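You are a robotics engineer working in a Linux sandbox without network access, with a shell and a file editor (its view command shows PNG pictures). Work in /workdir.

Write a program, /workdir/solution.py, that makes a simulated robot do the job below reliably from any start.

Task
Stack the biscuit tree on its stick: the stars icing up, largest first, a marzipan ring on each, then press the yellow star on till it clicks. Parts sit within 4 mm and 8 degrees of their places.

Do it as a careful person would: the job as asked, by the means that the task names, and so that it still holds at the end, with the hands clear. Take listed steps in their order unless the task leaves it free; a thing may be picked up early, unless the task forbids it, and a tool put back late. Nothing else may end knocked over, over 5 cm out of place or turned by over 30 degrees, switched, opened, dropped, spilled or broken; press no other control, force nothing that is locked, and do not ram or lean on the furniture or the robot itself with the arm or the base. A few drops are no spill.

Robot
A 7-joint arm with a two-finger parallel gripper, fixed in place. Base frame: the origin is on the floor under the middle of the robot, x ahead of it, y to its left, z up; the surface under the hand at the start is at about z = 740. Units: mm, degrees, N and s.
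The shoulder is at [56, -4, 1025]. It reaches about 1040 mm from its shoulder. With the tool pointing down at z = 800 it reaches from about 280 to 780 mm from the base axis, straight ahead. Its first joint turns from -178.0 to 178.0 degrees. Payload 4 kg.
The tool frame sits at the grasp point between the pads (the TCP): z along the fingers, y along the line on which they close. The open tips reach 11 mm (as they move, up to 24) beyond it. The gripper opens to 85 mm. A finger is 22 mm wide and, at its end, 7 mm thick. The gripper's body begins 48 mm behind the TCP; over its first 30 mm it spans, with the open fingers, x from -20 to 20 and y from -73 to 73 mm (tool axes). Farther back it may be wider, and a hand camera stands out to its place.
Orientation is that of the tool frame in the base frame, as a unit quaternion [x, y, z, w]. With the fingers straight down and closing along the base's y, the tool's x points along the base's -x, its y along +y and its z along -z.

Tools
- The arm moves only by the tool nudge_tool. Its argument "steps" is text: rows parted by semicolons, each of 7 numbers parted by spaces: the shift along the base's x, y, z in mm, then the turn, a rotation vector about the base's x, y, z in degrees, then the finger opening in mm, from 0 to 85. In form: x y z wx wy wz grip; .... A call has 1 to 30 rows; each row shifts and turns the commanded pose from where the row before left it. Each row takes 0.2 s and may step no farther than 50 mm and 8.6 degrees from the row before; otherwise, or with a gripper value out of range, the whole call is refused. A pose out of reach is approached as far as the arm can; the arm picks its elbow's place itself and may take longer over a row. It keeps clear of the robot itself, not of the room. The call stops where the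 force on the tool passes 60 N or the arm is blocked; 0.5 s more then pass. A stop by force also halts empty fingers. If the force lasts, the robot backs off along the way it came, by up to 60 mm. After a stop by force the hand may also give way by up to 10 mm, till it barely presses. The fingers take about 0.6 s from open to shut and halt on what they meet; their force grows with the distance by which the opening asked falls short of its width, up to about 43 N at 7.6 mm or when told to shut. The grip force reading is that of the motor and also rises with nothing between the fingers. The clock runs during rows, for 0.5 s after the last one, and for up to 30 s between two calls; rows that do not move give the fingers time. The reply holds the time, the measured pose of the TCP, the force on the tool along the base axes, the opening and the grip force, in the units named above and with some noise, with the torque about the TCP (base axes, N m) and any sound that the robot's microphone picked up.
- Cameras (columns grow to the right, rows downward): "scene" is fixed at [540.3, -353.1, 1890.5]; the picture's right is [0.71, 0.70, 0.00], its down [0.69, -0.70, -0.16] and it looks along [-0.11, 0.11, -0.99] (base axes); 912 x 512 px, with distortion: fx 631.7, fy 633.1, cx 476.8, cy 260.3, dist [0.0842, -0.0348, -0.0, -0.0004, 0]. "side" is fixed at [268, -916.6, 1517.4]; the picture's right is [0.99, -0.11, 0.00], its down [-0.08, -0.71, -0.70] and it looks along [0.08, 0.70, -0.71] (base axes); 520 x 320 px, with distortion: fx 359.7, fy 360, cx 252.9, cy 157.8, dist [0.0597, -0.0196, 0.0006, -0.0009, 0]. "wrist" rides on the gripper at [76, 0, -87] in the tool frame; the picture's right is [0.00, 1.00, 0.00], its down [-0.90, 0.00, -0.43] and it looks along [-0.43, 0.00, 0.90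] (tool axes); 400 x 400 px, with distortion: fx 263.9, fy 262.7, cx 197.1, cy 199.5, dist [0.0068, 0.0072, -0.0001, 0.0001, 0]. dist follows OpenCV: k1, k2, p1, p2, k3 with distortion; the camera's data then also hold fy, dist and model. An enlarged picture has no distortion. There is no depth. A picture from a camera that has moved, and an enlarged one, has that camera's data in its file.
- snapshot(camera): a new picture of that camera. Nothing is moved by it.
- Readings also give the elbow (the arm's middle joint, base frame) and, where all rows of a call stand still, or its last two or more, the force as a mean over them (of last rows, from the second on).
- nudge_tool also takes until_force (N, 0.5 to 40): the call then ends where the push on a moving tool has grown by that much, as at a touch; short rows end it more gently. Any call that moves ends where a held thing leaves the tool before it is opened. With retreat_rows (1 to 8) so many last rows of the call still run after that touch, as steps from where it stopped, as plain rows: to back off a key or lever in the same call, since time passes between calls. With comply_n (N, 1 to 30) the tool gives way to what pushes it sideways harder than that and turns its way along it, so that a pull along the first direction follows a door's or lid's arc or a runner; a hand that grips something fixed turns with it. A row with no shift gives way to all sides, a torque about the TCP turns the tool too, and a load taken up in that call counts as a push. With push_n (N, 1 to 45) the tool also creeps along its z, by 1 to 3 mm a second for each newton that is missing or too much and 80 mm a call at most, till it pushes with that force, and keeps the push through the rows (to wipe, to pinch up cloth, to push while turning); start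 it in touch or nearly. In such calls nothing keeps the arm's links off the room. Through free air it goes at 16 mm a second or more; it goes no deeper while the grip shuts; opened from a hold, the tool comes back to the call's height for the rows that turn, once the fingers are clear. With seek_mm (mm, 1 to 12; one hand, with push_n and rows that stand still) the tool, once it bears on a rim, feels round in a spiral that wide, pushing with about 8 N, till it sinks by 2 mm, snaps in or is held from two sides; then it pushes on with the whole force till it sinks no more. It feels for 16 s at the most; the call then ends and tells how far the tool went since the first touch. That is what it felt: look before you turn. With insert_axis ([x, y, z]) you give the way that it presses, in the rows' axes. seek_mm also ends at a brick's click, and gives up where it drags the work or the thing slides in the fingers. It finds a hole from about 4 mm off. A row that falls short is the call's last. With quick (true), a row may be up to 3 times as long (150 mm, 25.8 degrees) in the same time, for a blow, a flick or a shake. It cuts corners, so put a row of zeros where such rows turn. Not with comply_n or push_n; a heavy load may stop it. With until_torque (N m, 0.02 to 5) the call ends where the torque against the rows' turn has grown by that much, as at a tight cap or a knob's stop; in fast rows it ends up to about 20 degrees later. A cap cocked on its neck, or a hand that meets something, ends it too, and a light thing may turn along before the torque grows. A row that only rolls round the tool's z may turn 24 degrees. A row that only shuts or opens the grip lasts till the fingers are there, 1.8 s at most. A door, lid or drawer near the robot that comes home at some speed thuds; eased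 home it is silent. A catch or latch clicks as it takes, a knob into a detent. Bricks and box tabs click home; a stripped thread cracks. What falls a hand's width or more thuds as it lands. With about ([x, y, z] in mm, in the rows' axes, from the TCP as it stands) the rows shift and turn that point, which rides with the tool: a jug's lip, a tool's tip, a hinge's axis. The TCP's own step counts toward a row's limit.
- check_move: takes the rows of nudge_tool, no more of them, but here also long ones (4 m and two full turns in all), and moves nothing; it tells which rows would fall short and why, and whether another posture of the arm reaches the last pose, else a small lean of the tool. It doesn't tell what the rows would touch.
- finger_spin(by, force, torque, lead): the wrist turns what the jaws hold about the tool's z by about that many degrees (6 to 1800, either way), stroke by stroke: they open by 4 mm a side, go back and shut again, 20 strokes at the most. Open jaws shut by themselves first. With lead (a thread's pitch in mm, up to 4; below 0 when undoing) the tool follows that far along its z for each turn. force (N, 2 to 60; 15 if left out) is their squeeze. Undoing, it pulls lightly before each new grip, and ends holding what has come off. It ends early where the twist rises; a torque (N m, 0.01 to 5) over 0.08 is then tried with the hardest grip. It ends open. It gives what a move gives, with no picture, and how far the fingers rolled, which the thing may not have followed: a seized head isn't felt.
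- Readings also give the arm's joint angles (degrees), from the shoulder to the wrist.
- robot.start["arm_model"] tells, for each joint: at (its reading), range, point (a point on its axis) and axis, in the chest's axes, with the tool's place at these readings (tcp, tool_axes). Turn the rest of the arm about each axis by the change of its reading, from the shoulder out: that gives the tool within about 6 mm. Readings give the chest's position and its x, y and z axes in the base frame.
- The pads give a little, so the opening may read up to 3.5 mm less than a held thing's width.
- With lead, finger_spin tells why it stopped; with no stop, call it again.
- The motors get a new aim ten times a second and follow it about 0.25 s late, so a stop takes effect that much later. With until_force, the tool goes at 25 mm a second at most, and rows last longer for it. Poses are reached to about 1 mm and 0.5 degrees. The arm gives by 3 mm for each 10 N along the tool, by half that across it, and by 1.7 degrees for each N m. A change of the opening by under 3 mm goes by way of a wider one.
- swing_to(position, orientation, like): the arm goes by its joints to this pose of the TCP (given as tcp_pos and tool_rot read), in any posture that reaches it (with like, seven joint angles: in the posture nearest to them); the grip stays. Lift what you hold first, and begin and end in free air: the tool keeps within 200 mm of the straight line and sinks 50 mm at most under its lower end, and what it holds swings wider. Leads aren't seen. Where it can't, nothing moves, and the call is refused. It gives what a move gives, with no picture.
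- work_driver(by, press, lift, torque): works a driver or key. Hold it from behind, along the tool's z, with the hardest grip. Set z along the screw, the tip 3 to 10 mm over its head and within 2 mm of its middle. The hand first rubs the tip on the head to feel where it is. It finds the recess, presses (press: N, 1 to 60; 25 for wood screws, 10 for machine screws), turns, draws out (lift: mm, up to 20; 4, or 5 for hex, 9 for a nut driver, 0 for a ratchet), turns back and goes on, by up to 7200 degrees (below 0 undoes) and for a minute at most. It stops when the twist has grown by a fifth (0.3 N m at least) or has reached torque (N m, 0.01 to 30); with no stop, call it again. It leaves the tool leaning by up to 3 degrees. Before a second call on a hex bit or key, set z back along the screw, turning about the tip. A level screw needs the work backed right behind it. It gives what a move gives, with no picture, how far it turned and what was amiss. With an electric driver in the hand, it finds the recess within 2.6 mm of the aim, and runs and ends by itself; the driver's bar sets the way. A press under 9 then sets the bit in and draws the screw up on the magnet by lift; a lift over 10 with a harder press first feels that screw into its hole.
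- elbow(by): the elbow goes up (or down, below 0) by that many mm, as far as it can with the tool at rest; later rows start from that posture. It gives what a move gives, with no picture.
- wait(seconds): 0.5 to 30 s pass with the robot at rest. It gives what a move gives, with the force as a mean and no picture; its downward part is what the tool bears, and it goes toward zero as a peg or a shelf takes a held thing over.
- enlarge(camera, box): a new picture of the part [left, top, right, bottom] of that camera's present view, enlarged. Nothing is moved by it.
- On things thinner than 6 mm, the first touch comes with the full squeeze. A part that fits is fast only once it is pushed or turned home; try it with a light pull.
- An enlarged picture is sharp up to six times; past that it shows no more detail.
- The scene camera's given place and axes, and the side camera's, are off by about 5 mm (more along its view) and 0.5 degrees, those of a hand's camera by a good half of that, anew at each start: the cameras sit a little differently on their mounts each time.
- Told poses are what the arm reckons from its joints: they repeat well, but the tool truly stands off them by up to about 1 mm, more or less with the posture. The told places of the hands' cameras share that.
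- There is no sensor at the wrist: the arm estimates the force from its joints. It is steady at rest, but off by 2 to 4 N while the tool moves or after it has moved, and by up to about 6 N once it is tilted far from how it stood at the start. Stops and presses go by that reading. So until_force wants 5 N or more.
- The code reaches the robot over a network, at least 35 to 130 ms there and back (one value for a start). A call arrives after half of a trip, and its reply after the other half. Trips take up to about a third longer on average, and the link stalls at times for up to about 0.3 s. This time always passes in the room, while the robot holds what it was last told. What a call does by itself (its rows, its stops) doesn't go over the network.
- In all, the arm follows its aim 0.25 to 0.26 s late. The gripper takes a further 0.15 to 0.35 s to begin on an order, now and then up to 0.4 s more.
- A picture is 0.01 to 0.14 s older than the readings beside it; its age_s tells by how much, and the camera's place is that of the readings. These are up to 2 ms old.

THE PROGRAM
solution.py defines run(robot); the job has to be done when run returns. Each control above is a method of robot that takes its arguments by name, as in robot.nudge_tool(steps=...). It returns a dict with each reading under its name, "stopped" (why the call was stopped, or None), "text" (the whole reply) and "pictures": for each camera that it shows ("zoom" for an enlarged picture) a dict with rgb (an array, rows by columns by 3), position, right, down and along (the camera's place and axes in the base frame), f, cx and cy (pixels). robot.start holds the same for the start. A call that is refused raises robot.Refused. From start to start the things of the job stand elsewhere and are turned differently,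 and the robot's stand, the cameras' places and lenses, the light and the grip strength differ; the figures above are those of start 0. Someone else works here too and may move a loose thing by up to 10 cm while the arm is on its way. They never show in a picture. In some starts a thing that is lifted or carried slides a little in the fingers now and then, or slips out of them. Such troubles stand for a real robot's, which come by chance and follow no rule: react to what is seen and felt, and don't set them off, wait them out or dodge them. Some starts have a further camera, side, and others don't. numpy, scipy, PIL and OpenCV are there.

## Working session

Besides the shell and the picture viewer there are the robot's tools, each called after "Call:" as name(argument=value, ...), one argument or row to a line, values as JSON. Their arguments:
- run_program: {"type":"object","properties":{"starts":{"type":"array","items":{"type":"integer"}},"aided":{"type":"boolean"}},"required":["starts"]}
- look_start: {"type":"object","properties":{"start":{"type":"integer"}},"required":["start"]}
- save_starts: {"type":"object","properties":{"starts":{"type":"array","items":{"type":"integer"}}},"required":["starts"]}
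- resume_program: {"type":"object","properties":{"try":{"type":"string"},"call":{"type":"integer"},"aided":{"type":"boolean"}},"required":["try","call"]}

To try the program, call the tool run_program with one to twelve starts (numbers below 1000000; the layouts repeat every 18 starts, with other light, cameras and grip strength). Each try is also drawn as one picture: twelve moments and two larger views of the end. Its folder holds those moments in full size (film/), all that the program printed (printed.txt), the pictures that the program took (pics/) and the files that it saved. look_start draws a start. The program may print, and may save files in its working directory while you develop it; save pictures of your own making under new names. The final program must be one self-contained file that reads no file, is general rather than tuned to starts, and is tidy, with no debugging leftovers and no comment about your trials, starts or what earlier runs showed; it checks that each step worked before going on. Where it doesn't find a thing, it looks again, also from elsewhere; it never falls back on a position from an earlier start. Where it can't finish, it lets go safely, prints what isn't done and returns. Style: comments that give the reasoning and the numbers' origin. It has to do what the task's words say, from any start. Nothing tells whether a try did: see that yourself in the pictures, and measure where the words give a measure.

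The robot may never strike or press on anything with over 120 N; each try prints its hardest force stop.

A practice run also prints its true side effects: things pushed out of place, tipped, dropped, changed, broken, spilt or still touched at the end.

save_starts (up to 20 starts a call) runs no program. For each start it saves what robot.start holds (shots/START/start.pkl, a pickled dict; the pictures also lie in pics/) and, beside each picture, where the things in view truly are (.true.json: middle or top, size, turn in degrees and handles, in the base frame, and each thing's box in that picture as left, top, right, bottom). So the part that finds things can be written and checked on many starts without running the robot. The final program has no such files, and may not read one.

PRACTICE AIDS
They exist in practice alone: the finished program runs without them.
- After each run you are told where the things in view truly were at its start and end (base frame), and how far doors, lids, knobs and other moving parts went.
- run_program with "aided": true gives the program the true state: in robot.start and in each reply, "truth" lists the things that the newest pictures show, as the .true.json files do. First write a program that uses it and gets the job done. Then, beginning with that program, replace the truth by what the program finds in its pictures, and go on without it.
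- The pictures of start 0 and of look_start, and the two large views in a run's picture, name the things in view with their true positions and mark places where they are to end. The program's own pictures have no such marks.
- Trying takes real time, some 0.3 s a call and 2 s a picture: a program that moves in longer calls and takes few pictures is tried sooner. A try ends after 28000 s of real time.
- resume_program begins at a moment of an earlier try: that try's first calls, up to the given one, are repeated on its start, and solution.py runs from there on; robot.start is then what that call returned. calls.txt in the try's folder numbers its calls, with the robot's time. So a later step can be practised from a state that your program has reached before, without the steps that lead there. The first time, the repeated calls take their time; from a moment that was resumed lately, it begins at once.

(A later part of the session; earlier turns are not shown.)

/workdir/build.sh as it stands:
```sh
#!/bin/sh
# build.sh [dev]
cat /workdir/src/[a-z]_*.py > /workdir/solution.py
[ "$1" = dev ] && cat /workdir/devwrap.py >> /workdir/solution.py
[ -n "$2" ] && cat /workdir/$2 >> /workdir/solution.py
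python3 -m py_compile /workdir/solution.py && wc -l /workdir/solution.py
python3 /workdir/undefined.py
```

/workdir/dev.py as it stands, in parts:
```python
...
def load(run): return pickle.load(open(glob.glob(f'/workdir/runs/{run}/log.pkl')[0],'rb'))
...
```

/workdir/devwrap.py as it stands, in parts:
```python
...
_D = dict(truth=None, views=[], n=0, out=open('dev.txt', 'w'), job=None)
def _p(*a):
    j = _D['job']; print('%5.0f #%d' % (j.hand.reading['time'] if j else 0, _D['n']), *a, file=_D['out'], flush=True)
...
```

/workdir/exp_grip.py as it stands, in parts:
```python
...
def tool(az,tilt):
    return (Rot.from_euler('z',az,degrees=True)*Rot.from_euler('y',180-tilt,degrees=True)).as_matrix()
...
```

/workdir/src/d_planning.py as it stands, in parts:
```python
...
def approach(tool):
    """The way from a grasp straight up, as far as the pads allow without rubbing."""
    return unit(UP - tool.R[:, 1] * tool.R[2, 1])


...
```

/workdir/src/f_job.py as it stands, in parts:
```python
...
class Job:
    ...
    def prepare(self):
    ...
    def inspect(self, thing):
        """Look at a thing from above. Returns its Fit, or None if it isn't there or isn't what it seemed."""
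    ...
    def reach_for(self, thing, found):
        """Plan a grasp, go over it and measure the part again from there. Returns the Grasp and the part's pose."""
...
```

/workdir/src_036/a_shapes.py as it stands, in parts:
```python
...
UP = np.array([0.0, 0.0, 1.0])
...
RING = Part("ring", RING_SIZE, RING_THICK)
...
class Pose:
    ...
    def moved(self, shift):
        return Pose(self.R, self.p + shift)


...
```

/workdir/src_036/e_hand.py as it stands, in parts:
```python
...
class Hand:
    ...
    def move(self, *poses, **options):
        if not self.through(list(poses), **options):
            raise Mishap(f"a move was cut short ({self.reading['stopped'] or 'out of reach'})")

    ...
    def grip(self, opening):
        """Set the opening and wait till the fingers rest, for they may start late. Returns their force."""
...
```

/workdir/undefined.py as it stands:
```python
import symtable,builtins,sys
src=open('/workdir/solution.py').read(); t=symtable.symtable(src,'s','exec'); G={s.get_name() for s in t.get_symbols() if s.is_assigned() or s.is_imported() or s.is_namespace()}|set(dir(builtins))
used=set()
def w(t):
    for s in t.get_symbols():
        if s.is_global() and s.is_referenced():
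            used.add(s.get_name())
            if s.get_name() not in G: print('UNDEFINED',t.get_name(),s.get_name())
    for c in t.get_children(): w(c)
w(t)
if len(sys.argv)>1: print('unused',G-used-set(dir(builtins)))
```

View /workdir/v/a.jpg

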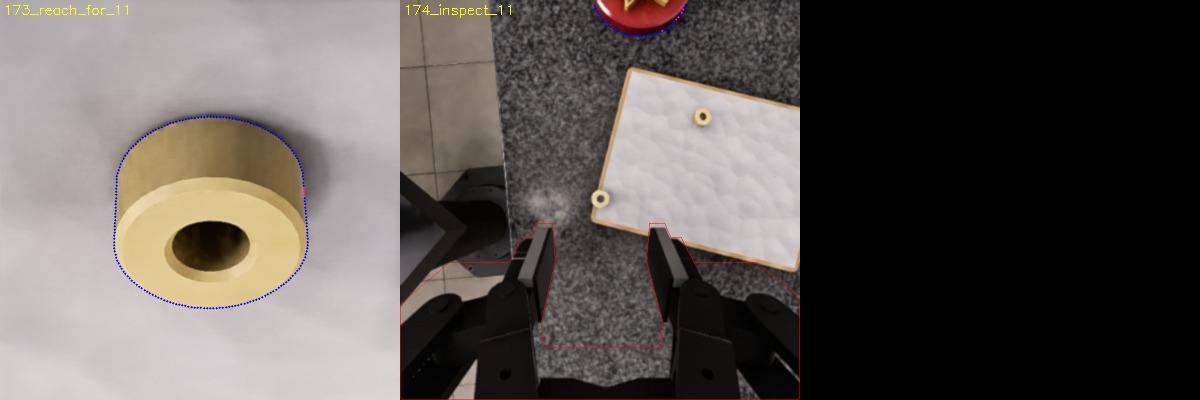

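```bash
cd /workdir && cp solution.py solution_037.py; cat > solution.py <<'E'
import pickle, numpy as np
def run(robot):
    D=dict(sweep=[],tr={})
    def g(w,dz=0,n=1):
        r=robot.nudge_tool(steps=';'.join([f'0 0 {dz} 0 0 0 {w:.2f}']*n)); return r['grip_width'],r['grasp_force'],r['time']
    for w in np.arange(24,19.9,-.15):
        a=g(35,n=3); D['sweep'].append((w,a[0],g(w,n=3)[0]))
    s=1
    for stroke in (3.3,5,8,13,30):
        D['tr'][stroke]=[]
        for i in range(60):
            g(22.4+stroke,n=3); s=-s
            a=g(22.4,dz=s*2); b=g(22.4,n=2)
            D['tr'][stroke].append((a[0],a[1],b[0]))
    pickle.dump(D,open('g.pkl','wb'))
E
```

```text
(no output)
```

Call:
resume_program(
  try="037_start110",
  call=4,
)

```text
start 110: the program ran to its end; ended at 1192 s after 956 calls; force stops 0; side effects: none; picture: runs/038_start110/film.png
truly, at the start (base frame, mm): tree stand middle [610.0, -116.0, 834.0], turned -129.0 degrees; star biscuit middle [802.0, -183.0, 745.0], turned 92.0 degrees; marzipan ring middle [821.0, 20.0, 764.0], turned 115.0 degrees; star biscuit middle [379.0, -416.0, 763.0], turned 47.0 degrees; marzipan ring middle [488.0, -6.0, 746.0], turned 19.0 degrees; star biscuit middle [580.0, -495.0, 756.0], turned -66.0 degrees; marzipan ring middle [534.0, 59.0, 746.0], turned -48.0 degrees; star biscuit middle [899.0, 82.0, 762.0], turned -58.0 degrees; marzipan ring middle [454.0, -164.0, 746.0], turned -9.0 degrees; star biscuit middle [420.0, -519.0, 761.0], turned -66.0 degrees; marzipan ring middle [511.0, -301.0, 764.0], turned 117.0 degrees; star biscuit middle [893.0, -55.0, 763.0], turned -89.0 degrees; marzipan ring middle [470.0, -79.0, 746.0], turned 164.0 degrees; star biscuit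 middle [768.0, -24.0, 763.0], turned -77.0 degrees; marzipan ring middle [341.0, -268.0, 764.0], turned -119.0 degrees; sugar star middle [220.0, -257.0, 763.0], turned 118.0 degrees
truly, at the end (base frame, mm): tree stand middle [610.0, -116.0, 834.0], turned -129.0 degrees; star biscuit middle [802.0, -183.0, 745.0], turned 92.0 degrees; marzipan ring middle [821.0, 20.0, 764.0], turned 115.0 degrees; star biscuit middle [379.0, -416.0, 763.0], turned 47.0 degrees; marzipan ring middle [488.0, -6.0, 746.0], turned 19.0 degrees; star biscuit middle [580.0, -495.0, 756.0], turned -66.0 degrees; marzipan ring middle [534.0, 59.0, 746.0], turned -48.0 degrees; star biscuit middle [899.0, 82.0, 762.0], turned -58.0 degrees; marzipan ring middle [454.0, -164.0, 746.0], turned -9.0 degrees; star biscuit middle [420.0, -519.0, 761.0], turned -66.0 degrees; marzipan ring middle [511.0, -301.0, 764.0], turned 117.0 degrees; star biscuit middle [893.0, -55.0, 763.0], turned -89.0 degrees; marzipan ring middle [470.0, -79.0, 746.0], turned 164.0 degrees; star biscuit middle [768.0, -24.0, 763.0], turned -77.0 degrees; marzipan ring middle [341.0, -268.0, 764.0], turned -119.0 degrees; sugar star middle [220.0, -257.0, 763.0], turned 118.0 degrees
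```

```bash
cd /workdir && python3 - <<'E'
import pickle,glob
from collections import Counter
D=pickle.load(open(sorted(glob.glob('runs/*/g.pkl'))[-1],'rb'))
print(' '.join('%.2f:%s'%(w,c) for w,a,c in D['sweep'])); print(Counter(a for w,a,c in D['sweep']))
for s,L in D['tr'].items():
    print(s,Counter(x[2] for x in L),'|',' '.join('%s/%.0f'%x[:2] for x in sorted(L,reverse=True) if x[1]>.5), '| rest',Counter(x[0] for x in L if x[1]<=.5))
E
```

```text
24.00:23.5 23.85:23.5 23.70:23.5 23.55:23.5 23.40:23.5 23.25:23.5 23.10:22.7 22.95:22.7 22.80:22.7 22.65:22.7 22.50:22.7 22.35:22.7 22.20:22.7 22.05:21.6 21.90:21.6 21.75:21.6 21.60:21.6 21.45:21.6 21.30:21.6 21.15:21.6 21.00:20.7 20.85:20.7 20.70:20.7 20.55:20.7 20.40:20.7 20.25:20.7 20.10:19.6 19.95:19.6
Counter({34.7: 28})
3.3 Counter({22.7: 60}) |  | rest Counter({22.7: 60})
5 Counter({22.7: 26, 22.1: 21, 22.4: 13}) | 36.4/2 35.6/2 28.3/3 | rest Counter({22.7: 25, 22.1: 19, 22.4: 11, 38.1: 1, 36.4: 1})
8 Counter({22.7: 46, 22.1: 14}) |  | rest Counter({22.7: 46, 22.1: 14})
13 Counter({22.7: 60}) |  | rest Counter({22.7: 60})
30 Counter({22.7: 60}) |  | rest Counter({22.7: 60})
```

```bash
cd /workdir && cat >> rq.py <<'E'
print()
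for lo,hi in ((0,20),(20,26),(26,40)):
  for k in (0,1):
    G=defaultdict(list)
    for r in R:
        if lo<r[1]<=hi and r[3]==k: G[round(r[5][min(1,len(r[5])-1)][0]*3)/3].append(r[5][min(1,len(r[5])-1)][1])
    print(lo,hi,'try',k,' | '.join('%.1f n%d: %s'%(w,len(F),' '.join('%.1f'%x for x in np.percentile(F,[0,25,50,75,100]))) for w,F in sorted(G.items())))
E
python3 rq.py '03[1-7]_*' | tail -6; cat > sw.py <<'E'
import re,glob,sys,numpy as np
# point-to-point stars: width reading against force
from collections import defaultdict
G=defaultdict(list)
for f in sorted(glob.glob(f'runs/03[1-7]_*/dev.txt')):
    for l in open(f):
        m=re.search(r'plan (\w+) (\S+) cost \S+ lean (\S+) width (\S+)',l)
        if m: cur=m.groups()
        m=re.search(r' g (\S+) (\S+) ',l)
        if m: last=float(m[1]),float(m[2])
        if re.search(r'#\d+ take ',l) and cur[0]=='star': G[cur[1],cur[3]].append(last)
for k,a in G.items(): print(k,len(a),np.mean(a,0).round(2),np.std(a,0).round(2))
E
python3 sw.py
```

```text
0 20 try 0 22.7 n22: 0.0 0.8 1.1 1.3 1.7 | 23.0 n12: 0.1 0.8 1.0 1.5 2.2 | 23.3 n45: 0.4 1.3 1.7 2.1 2.6 | 23.7 n26: 1.2 1.7 2.2 2.4 2.7
0 20 try 1 22.3 n8: 1.1 1.3 1.4 1.6 1.7 | 22.7 n13: 0.7 1.2 1.4 1.8 3.4 | 23.0 n7: 1.0 1.1 1.5 2.0 2.3 | 23.3 n1: 2.5 2.5 2.5 2.5 2.5
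20 26 try 0 22.0 n1: 0.1 0.1 0.1 0.1 0.1 | 22.7 n16: 0.0 0.8 1.1 1.3 2.1 | 23.0 n6: 0.6 1.2 1.5 2.5 2.9 | 23.3 n34: 0.8 1.7 2.2 2.7 3.5 | 23.7 n6: 2.3 2.5 2.7 2.7 2.7 | 25.3 n1: 0.1 0.1 0.1 0.1 0.1
20 26 try 1 22.0 n4: 0.1 0.1 0.2 0.6 1.3 | 22.3 n3: 1.9 2.0 2.1 2.1 2.1 | 22.7 n5: 1.3 1.3 1.8 1.8 2.6 | 23.0 n3: 1.7 1.9 2.0 2.6 3.3
26 40 try 0 22.0 n1: 0.1 0.1 0.1 0.1 0.1 | 22.3 n6: 0.0 0.1 0.7 1.8 2.1 | 22.7 n27: 0.1 0.6 1.0 1.4 2.6 | 23.0 n41: 0.0 1.3 2.4 2.9 4.0 | 23.3 n42: 1.2 1.8 2.4 3.2 4.9 | 23.7 n9: 1.2 2.2 2.6 2.7 3.2 | 24.0 n1: 3.9 3.9 3.9 3.9 3.9
26 40 try 1 22.0 n2: 0.1 0.4 0.8 1.1 1.4 | 22.3 n18: 0.0 1.8 2.0 2.3 3.2 | 22.7 n11: 0.5 1.1 2.4 2.8 3.0 | 23.0 n1: 3.0 3.0 3.0 3.0 3.0 | 23.3 n1: 0.0 0.0 0.0 0.0 0.0
('108', '57') 48 [56.93 15.91] [0.21 1.13]
('98', '52') 42 [52.   13.89] [0.08 1.28]
('88', '47') 42 [46.88 12.4 ] [0.18 1.42]
('78', '42') 45 [42.   11.27] [0.1  1.98]
('68', '68') 39 [67.99 10.94] [0.05 1.93]
('58', '58') 43 [58.02 11.39] [0.06 2.11]
('48', '48') 41 [47.65 11.32] [0.17 2.14]
('68', '37') 4 [36.83 10.25] [0.13 2.57]
('58', '32') 1 [32.  14.9] [0. 0.]
```

```bash
cd /workdir && cat > x9.py <<'E'
def _run(R):
    job = Job(R); job.prepare(); hand = job.hand; job.room.stacked = 13
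    rings = [t for t in job.room.things if t.part == RING]
    V = ['s13', 's3.2', 's6.5', 'r4', 's50', 'fine', 'two']; k = int(hand.strength * 10) % 7; res = []
    def g(*ws):
        r = R.nudge_tool(steps=';'.join(f'0 0 0 0 0 0 {w:.2f}' for w in ws + ws[-1:] * 4)); hand.reading = r; hand.opening = ws[-1]
        return r['grip_width'], r['grasp_force']
    for thing in rings:
        try:
            found = job.inspect(thing); thing.awkward = True
            if not found: continue
            grasp, pose = job.reach_for(thing, found); tool = pose @ grasp.hold
            hand.grip(35); hand.move(tool.moved(25 * approach(tool)), tool, step=12, until_force=8)
        except Mishap: continue
        w = 24.1
        for trial in range(4):
            v = V[k % 7]; k += 1; a = w - 1.6
            if v[0] == 's': w0 = g(a + float(v[1:]))[0]; r = g(a)
            elif v == 'r4': w0 = g(a + 12.8)[0]; r = g(a + 9.6, a + 6.4, a + 3.2, a)
            elif v == 'fine': w0 = g(a + 6)[0]; r = g(*(a + np.arange(5.7, -0.01, -0.3)))
            elif v == 'two': g(a + 13); w0 = g(w + 0.6)[0]; r = g(a)
            res.append((v, trial, w, w0, *r)); _p('RES', *res[-1])
            if r[1] < 0.5 or r[0] < 22.3: break
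            w = r[0]
        hand.grip(36); hand.move(tool.moved(40 * UP))
    _pk.dump((hand.strength, res), open('g.pkl', 'wb')); _D['views'].clear()
E
./build.sh dev x9.py
```

```text
1910 /workdir/solution.py
```

Call:
run_program(
  starts=[109,110,23,19],
  aided=true,
)

```text
start 109: the program ran to its end; ended at 315 s after 165 calls; force stops 0; side effects: tree ring2 broken; tree ring4 broken; tree ring5 broken; picture: runs/039_start109/film.png
truly, at the start (base frame, mm): tree stand middle [593.0, -301.0, 834.0], turned 47.0 degrees; star biscuit middle [776.0, -356.0, 745.0], turned 24.0 degrees; marzipan ring middle [722.0, 33.0, 746.0], turned 5.0 degrees; star biscuit middle [307.0, -520.0, 745.0], turned -49.0 degrees; marzipan ring middle [714.0, -231.0, 764.0], turned -81.0 degrees; star biscuit middle [573.0, -486.0, 760.0], turned -111.0 degrees; marzipan ring middle [478.0, -259.0, 746.0], turned 175.0 degrees; star biscuit middle [841.0, -113.0, 763.0], turned 140.0 degrees; marzipan ring middle [520.0, -218.0, 746.0], turned -92.0 degrees; star biscuit middle [364.0, -320.0, 763.0], turned 134.0 degrees; marzipan ring middle [259.0, -441.0, 746.0], turned 72.0 degrees; star biscuit middle [824.0, 28.0, 745.0], turned 2.0 degrees; marzipan ring middle [418.0, -171.0, 746.0], turned -101.0 degrees; star biscuit middle [863.0, -222.0, 745.0], turned 155.0 degrees; marzipan ring middle [392.0, -581.0, 746.0], turned -68.0 degrees; sugar star middle [433.0, -226.0, 763.0], turned 45.0 degrees
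truly, at the end (base frame, mm): tree stand middle [593.0, -301.0, 834.0], turned 47.0 degrees; star biscuit middle [776.0, -356.0, 745.0], turned 24.0 degrees; marzipan ring middle [723.0, 33.0, 746.0], turned 6.0 degrees; star biscuit middle [307.0, -522.0, 745.0], turned -48.0 degrees; marzipan ring middle [714.0, -231.0, 764.0], turned -80.0 degrees; star biscuit middle [572.0, -488.0, 759.0], turned -108.0 degrees; marzipan ring middle [479.0, -260.0, 746.0], turned 176.0 degrees; star biscuit middle [841.0, -113.0, 763.0], turned 140.0 degrees; marzipan ring middle [520.0, -218.0, 746.0], turned -93.0 degrees; star biscuit middle [357.0, -327.0, 763.0], turned 135.0 degrees; marzipan ring middle [258.0, -441.0, 746.0], turned 71.0 degrees; star biscuit middle [824.0, 28.0, 745.0], turned 2.0 degrees; marzipan ring middle [418.0, -170.0, 746.0], turned -102.0 degrees; star biscuit middle [863.0, -222.0, 745.0], turned 155.0 degrees; marzipan ring middle [392.0, -580.0, 746.0], turned -67.0 degrees; sugar star middle [433.0, -226.0, 763.0], turned 45.0 degrees
stacked 13 real 205 cpu 19

start 110: the program ran to its end; ended at 315 s after 166 calls; force stops 0; side effects: tree ring0 broken; tree ring1 broken; tree ring3 broken; picture: runs/039_start110/film.png
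truly, at the start (base frame, mm): tree stand middle [610.0, -116.0, 834.0], turned -129.0 degrees; star biscuit middle [802.0, -183.0, 745.0], turned 92.0 degrees; marzipan ring middle [821.0, 20.0, 764.0], turned 115.0 degrees; star biscuit middle [379.0, -416.0, 763.0], turned 47.0 degrees; marzipan ring middle [488.0, -6.0, 746.0], turned 19.0 degrees; star biscuit middle [580.0, -495.0, 756.0], turned -66.0 degrees; marzipan ring middle [534.0, 59.0, 746.0], turned -48.0 degrees; star biscuit middle [899.0, 82.0, 762.0], turned -58.0 degrees; marzipan ring middle [454.0, -164.0, 746.0], turned -9.0 degrees; star biscuit middle [420.0, -519.0, 761.0], turned -66.0 degrees; marzipan ring middle [511.0, -301.0, 764.0], turned 117.0 degrees; star biscuit middle [893.0, -55.0, 763.0], turned -89.0 degrees; marzipan ring middle [470.0, -79.0, 746.0], turned 164.0 degrees; star biscuit middle [768.0, -24.0, 763.0], turned -77.0 degrees; marzipan ring middle [341.0, -268.0, 764.0], turned -119.0 degrees; sugar star middle [220.0, -257.0, 763.0], turned 118.0 degrees
truly, at the end (base frame, mm): tree stand middle [610.0, -116.0, 834.0], turned -129.0 degrees; star biscuit middle [802.0, -183.0, 745.0], turned 92.0 degrees; marzipan ring middle [821.0, 20.0, 764.0], turned 114.0 degrees; star biscuit middle [379.0, -416.0, 763.0], turned 47.0 degrees; marzipan ring middle [487.0, -6.0, 746.0], turned 19.0 degrees; star biscuit middle [580.0, -495.0, 756.0], turned -66.0 degrees; marzipan ring middle [533.0, 59.0, 746.0], turned -49.0 degrees; star biscuit middle [899.0, 82.0, 762.0], turned -58.0 degrees; marzipan ring middle [455.0, -164.0, 746.0], turned -12.0 degrees; star biscuit middle [420.0, -519.0, 761.0], turned -66.0 degrees; marzipan ring middle [511.0, -301.0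, 764.0], turned 117.0 degrees; star biscuit middle [893.0, -55.0, 763.0], turned -89.0 degrees; marzipan ring middle [471.0, -78.0, 746.0], turned 165.0 degrees; star biscuit middle [768.0, -24.0, 763.0], turned -77.0 degrees; marzipan ring middle [341.0, -268.0, 764.0], turned -120.0 degrees; sugar star middle [220.0, -257.0, 763.0], turned 118.0 degrees
stacked 13 real 208 cpu 20

start 23: the program ran to its end; ended at 336 s after 177 calls; force stops 0; side effects: tree ring1 broken; picture: runs/039_start23/film.png
truly, at the start (base frame, mm): tree stand middle [635.0, -173.0, 834.0], turned -135.0 degrees; star biscuit middle [921.0, -72.0, 759.0], turned 41.0 degrees; marzipan ring middle [554.0, 45.0, 746.0], turned 97.0 degrees; star biscuit middle [296.0, -383.0, 745.0], turned -42.0 degrees; marzipan ring middle [698.0, 161.0, 746.0], turned 178.0 degrees; star biscuit middle [606.0, -412.0, 763.0], turned -32.0 degrees; marzipan ring middle [754.0, 176.0, 764.0], turned 21.0 degrees; star biscuit middle [873.0, 139.0, 745.0], turned 153.0 degrees; marzipan ring middle [544.0, -97.0, 746.0], turned -63.0 degrees; star biscuit middle [513.0, -522.0, 755.0], turned -111.0 degrees; marzipan ring middle [706.0, -311.0, 746.0], turned 130.0 degrees; star biscuit middle [798.0, 77.0, 763.0], turned 70.0 degrees; marzipan ring middle [408.0, -293.0, 764.0], turned -33.0 degrees; star biscuit middle [592.0, 3.0, 754.0], turned -45.0 degrees; marzipan ring middle [451.0, -313.0, 764.0], turned 9.0 degrees; sugar star middle [292.0, -230.0, 763.0], turned -106.0 degrees
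truly, at the end (base frame, mm): tree stand middle [635.0, -173.0, 834.0], turned -135.0 degrees; star biscuit middle [921.0, -72.0, 759.0], turned 41.0 degrees; marzipan ring middle [555.0, 45.0, 746.0], turned 97.0 degrees; star biscuit middle [296.0, -383.0, 745.0], turned -42.0 degrees; marzipan ring middle [698.0, 160.0, 746.0], turned 178.0 degrees; star biscuit middle [606.0, -412.0, 763.0], turned -32.0 degrees; marzipan ring middle [754.0, 175.0, 764.0], turned 22.0 degrees; star biscuit middle [873.0, 139.0, 745.0], turned 153.0 degrees; marzipan ring middle [543.0, -97.0, 746.0], turned -64.0 degrees; star biscuit middle [514.0, -522.0, 755.0], turned -112.0 degrees; marzipan ring middle [706.0, -311.0, 746.0], turned 130.0 degrees; star biscuit middle [798.0, 77.0, 763.0], turned 69.0 degrees; marzipan ring middle [408.0, -293.0, 764.0], turned -32.0 degrees; star biscuit middle [592.0, 3.0, 754.0], turned -45.0 degrees; marzipan ring middle [451.0, -313.0, 764.0], turned 10.0 degrees; sugar star middle [292.0, -230.0, 763.0], turned -106.0 degrees
stacked 13 real 225 cpu 20

start 19: the program ran to its end; ended at 313 s after 175 calls; force stops 0; side effects: none; picture: runs/039_start19/film.png
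truly, at the start (base frame, mm): tree stand middle [593.0, -301.0, 834.0], turned 47.0 degrees; star biscuit middle [776.0, -356.0, 745.0], turned 24.0 degrees; marzipan ring middle [722.0, 33.0, 746.0], turned 5.0 degrees; star biscuit middle [307.0, -520.0, 745.0], turned -49.0 degrees; marzipan ring middle [714.0, -231.0, 764.0], turned -81.0 degrees; star biscuit middle [573.0, -486.0, 760.0], turned -111.0 degrees; marzipan ring middle [478.0, -259.0, 746.0], turned 175.0 degrees; star biscuit middle [841.0, -113.0, 763.0], turned 140.0 degrees; marzipan ring middle [520.0, -218.0, 746.0], turned -92.0 degrees; star biscuit middle [364.0, -320.0, 763.0], turned 134.0 degrees; marzipan ring middle [259.0, -441.0, 746.0], turned 72.0 degrees; star biscuit middle [824.0, 28.0, 745.0], turned 2.0 degrees; marzipan ring middle [418.0, -171.0, 746.0], turned -101.0 degrees; star biscuit middle [863.0, -222.0, 745.0], turned 155.0 degrees; marzipan ring middle [392.0, -581.0, 746.0], turned -68.0 degrees; sugar star middle [433.0, -226.0, 763.0], turned 45.0 degrees
truly, at the end (base frame, mm): tree stand middle [593.0, -301.0, 834.0], turned 47.0 degrees; star biscuit middle [776.0, -356.0, 745.0], turned 24.0 degrees; marzipan ring middle [722.0, 33.0, 746.0], turned 7.0 degrees; star biscuit middle [307.0, -520.0, 745.0], turned -49.0 degrees; marzipan ring middle [714.0, -231.0, 764.0], turned -80.0 degrees; star biscuit middle [573.0, -486.0, 760.0], turned -111.0 degrees; marzipan ring middle [478.0, -259.0, 746.0], turned 176.0 degrees; star biscuit middle [841.0, -113.0, 763.0], turned 140.0 degrees; marzipan ring middle [520.0, -218.0, 746.0], turned -93.0 degrees; star biscuit middle [364.0, -320.0, 763.0], turned 134.0 degrees; marzipan ring middle [182.0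, -468.0, 746.0], turned 77.0 degrees; star biscuit middle [824.0, 28.0, 745.0], turned 2.0 degrees; marzipan ring middle [418.0, -170.0, 746.0], turned -102.0 degrees; star biscuit middle [863.0, -222.0, 745.0], turned 155.0 degrees; marzipan ring middle [392.0, -581.0, 746.0], turned -68.0 degrees; sugar star middle [433.0, -226.0, 763.0], turned 45.0 degrees
stacked 13 real 205 cpu 21
```

```bash
cd /workdir && cat > gr.py <<'E'
import pickle,glob,sys
from collections import defaultdict
G=defaultdict(list)
for f in sorted(glob.glob(f'runs/{sys.argv[1]}/g.pkl')):
    s,res=pickle.load(open(f,'rb'))
    for v,t,w,w0,w1,F in res: G[v].append('%s%.1f/%.1f'%('*'*(t==0),w-w1,F))
for v,L in sorted(G.items()): print(v,' '.join(L))
E
python3 gr.py '039_*'
```

```text
fine *1.0/1.3 3.5/27.8 *1.0/1.5 0.0/5.0 0.5/3.0 1.4/0.0 0.6/4.7 *1.0/0.0 0.0/4.0 0.4/5.2 *1.3/0.6 0.4/6.6 0.4/4.0
r4 3.9/0.0 0.0/6.6 0.4/5.1 0.3/9.3 1.4/0.1 *1.2/0.1 0.2/2.8 *1.0/1.0 0.0/6.3 0.4/4.1 *1.7/0.0
s13 0.4/7.8 1.4/0.1 1.8/0.0 0.0/8.7 *0.9/1.1 1.6/0.1 0.2/4.6 -0.2/5.1 0.2/5.0 0.0/4.7 0.0/4.4 0.4/5.5 0.0/5.3
s3.2 0.0/8.3 *1.0/0.9 *1.0/0.5 *0.9/0.6 3.6/27.8 0.0/4.6 *1.0/2.4 -0.2/4.5 *0.9/2.3 0.0/3.5 0.0/6.1
s50 *1.0/3.0 0.4/8.8 0.0/6.2 *0.9/3.1 *0.9/0.8 *1.4/1.9 *0.4/2.5 0.0/6.0 0.2/4.9 *0.9/2.7 0.0/4.9 0.0/7.2 *0.9/3.3
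s6.5 *1.0/3.4 0.7/4.8 0.3/4.7 0.8/5.2 *0.6/2.7 0.0/3.4 0.0/3.3 0.0/4.2 0.4/3.7 *0.9/3.0 0.0/4.7
two 0.3/4.9 *1.0/2.3 0.7/3.6 0.5/6.9 -11.7/0.0 *0.9/2.0 *1.0/1.0 0.2/6.3 *1.0/1.8 0.0/3.2 0.0/7.3 0.4/4.5 *0.9/1.9 0.0/5.8
```

```bash
cd /workdir && ls && wc -l src/*.py && cat src/e_hand.py
```

```text
__pycache__
al.pkl
al.py
build.sh
chk.py
cs.py
ctx.sh
dev.py
devwrap.py
dr.pkl
dr.py
e1.py
e2.py
e3.py
e30.py
e31.py
e32.py
e33.py
ed.py
exp_grip.py
gr.py
lg.py
lib0.py
mont.py
of.py
pics
rg.py
rq.py
runs
sf.py
shots
show.sh
sl.py
solution.py
solution_033.py
solution_037.py
sq.py
src
src_014
src_025
src_032
src_033
src_036
st.py
start0
state3.py
sw.py
t1.py
t10.py
t11.py
t12.py
t13.py
t14.py
t15.py
t16.py
t17.py
t18.py
t19.py
t2.py
t20.py
t21.py
t22.py
t23.py
t24.py
t25.py
t26.py
t3.py
t4.py
t5.py
t6.py
t7.py
t8.py
t9.py
tr.py
undefined.py
v
x1.py
x2.py
x3.py
x4.py
x5.py
x6.py
x7.py
x8.py
x9.py
  191 src/a_shapes.py
  249 src/b_vision.py
  242 src/c_finding.py
  369 src/d_planning.py
   89 src/e_hand.py
  645 src/f_job.py
 1785 total


# ---------------------------------------------------------------------------------------------- the hand
class Mishap(Exception):
    """A step that didn't work, but may on another try."""


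def tool_of(picture):
    """The hand camera's told place gives the tool's pose with more digits than the readings do."""
    return told_camera(picture) @ Pose(CAMERA_R, CAMERA_P).inv()


class Hand:
    """Moves and pictures. Rows are steps from the commanded pose, so that pose is kept here as the aim."""

    def __init__(self, robot):
        self.robot, self.reading = robot, robot.start
        self.aim, self.opening = self.measured(), FULL_OPEN
        self.mount, self.cast = Pose(CAMERA_R, CAMERA_P), (0, 0)
        self.lens = robot.start["pictures"]["wrist"]
        self.offset = tool_of(self.lens).p - self.aim.p
        self.strength = self.grip(0) / 0.8       # shut on each other, the fingers show 0.8 of their full force
        self.grip(FULL_OPEN)

    def measured(self):
        return Pose(Rotation.from_quat(self.reading["tool_rot"]).as_matrix(), self.reading["tcp_pos"])

    def follow(self, path, **options):
        """Go through the poses, one a row. Returns whether the arm got to the end."""
        for first in range(0, len(path), 30):
            poses = [self.aim] + path[first:first + 30]
            rows = [[*(b.p - a.p), *turn_of(b.R @ a.R.T), self.opening] for a, b in zip(poses, poses[1:])]
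            steps = ";".join(" ".join(f"{value:.3f}" for value in row) for row in rows)
            self.reading = self.robot.nudge_tool(steps=steps, **options)
            if self.reading["stopped"] or "out of reach" in self.reading["text"]:
                self.aim = self.measured()
                return False
            self.aim = poses[-1]
        return True

    def through(self, poses, step=24.0, **options):
        """Go in straight lines through the poses, by at most step mm and 7 degrees a row."""
        path = []
        for a, b in zip([self.aim] + poses, poses):
            shift, turning = b.p - a.p, turn_of(b.R @ a.R.T)
            count = int(np.ceil(max(norm(shift) / step, norm(turning) / 7) - 1e-3))
            path += [Pose(turn(turning * k / count) @ a.R, a.p + shift * k / count) for k in range(1, count + 1)]
        return self.follow(path, **options)

    def move(self, *poses, **options):
        if not self.through(list(poses), **options):
            raise Mishap(f"a move was cut short ({self.reading['stopped'] or 'out of reach'})")

    def swing(self, goal):
        self.reading = self.robot.swing_to(position=goal.p.tolist(), like=joints_for(goal).tolist(),
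                                           orientation=Rotation.from_matrix(goal.R).as_quat().tolist())
        self.aim = self.measured() if self.reading["stopped"] else goal
        if self.reading["stopped"]:
            raise Mishap(f"a swing was cut short ({self.reading['stopped']})")

    def grip(self, opening):
        """Set the opening and wait till the fingers rest, for they may start late. Returns their force."""
        self.opening = float(np.clip(opening, 0, FULL_OPEN))
        self.follow([self.aim])
        for _ in range(5):
            before = self.reading
            self.follow([self.aim])
            if abs(self.reading["grip_width"] - before["grip_width"]) < 0.5:
                break
        return (before["grasp_force"] + self.reading["grasp_force"]) / 2

    def holds(self):
        """Empty fingers at rest read 0.2 N at most, unless they are shut on each other."""
        return self.reading["grasp_force"] > 0.4 and self.reading["grip_width"] > 5

    def look(self, points=None):
        """A view from the hand camera: the whole picture, or enlarged around these points."""
        if points is None:
            picture = self.robot.snapshot(camera="wrist")["pictures"]["wrist"]
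        else:
            box = View(self.lens, self.aim @ self.mount).box(points)
            picture = self.robot.enlarge(camera="wrist", box=box)["pictures"]["zoom"]
        # The camera's told place stands off the readings by up to 1 mm, which changes slowly with the posture.
        self.offset += (tool_of(picture).p - self.measured().p - self.offset) / 3
        tool = tool_of(picture).moved(-self.offset)
        view = View(picture, tool @ self.mount, self.cast)
        view.tool = tool
        view.hide([tool(piece) for piece in finger_pieces(self.reading["grip_width"])])
        return view
```

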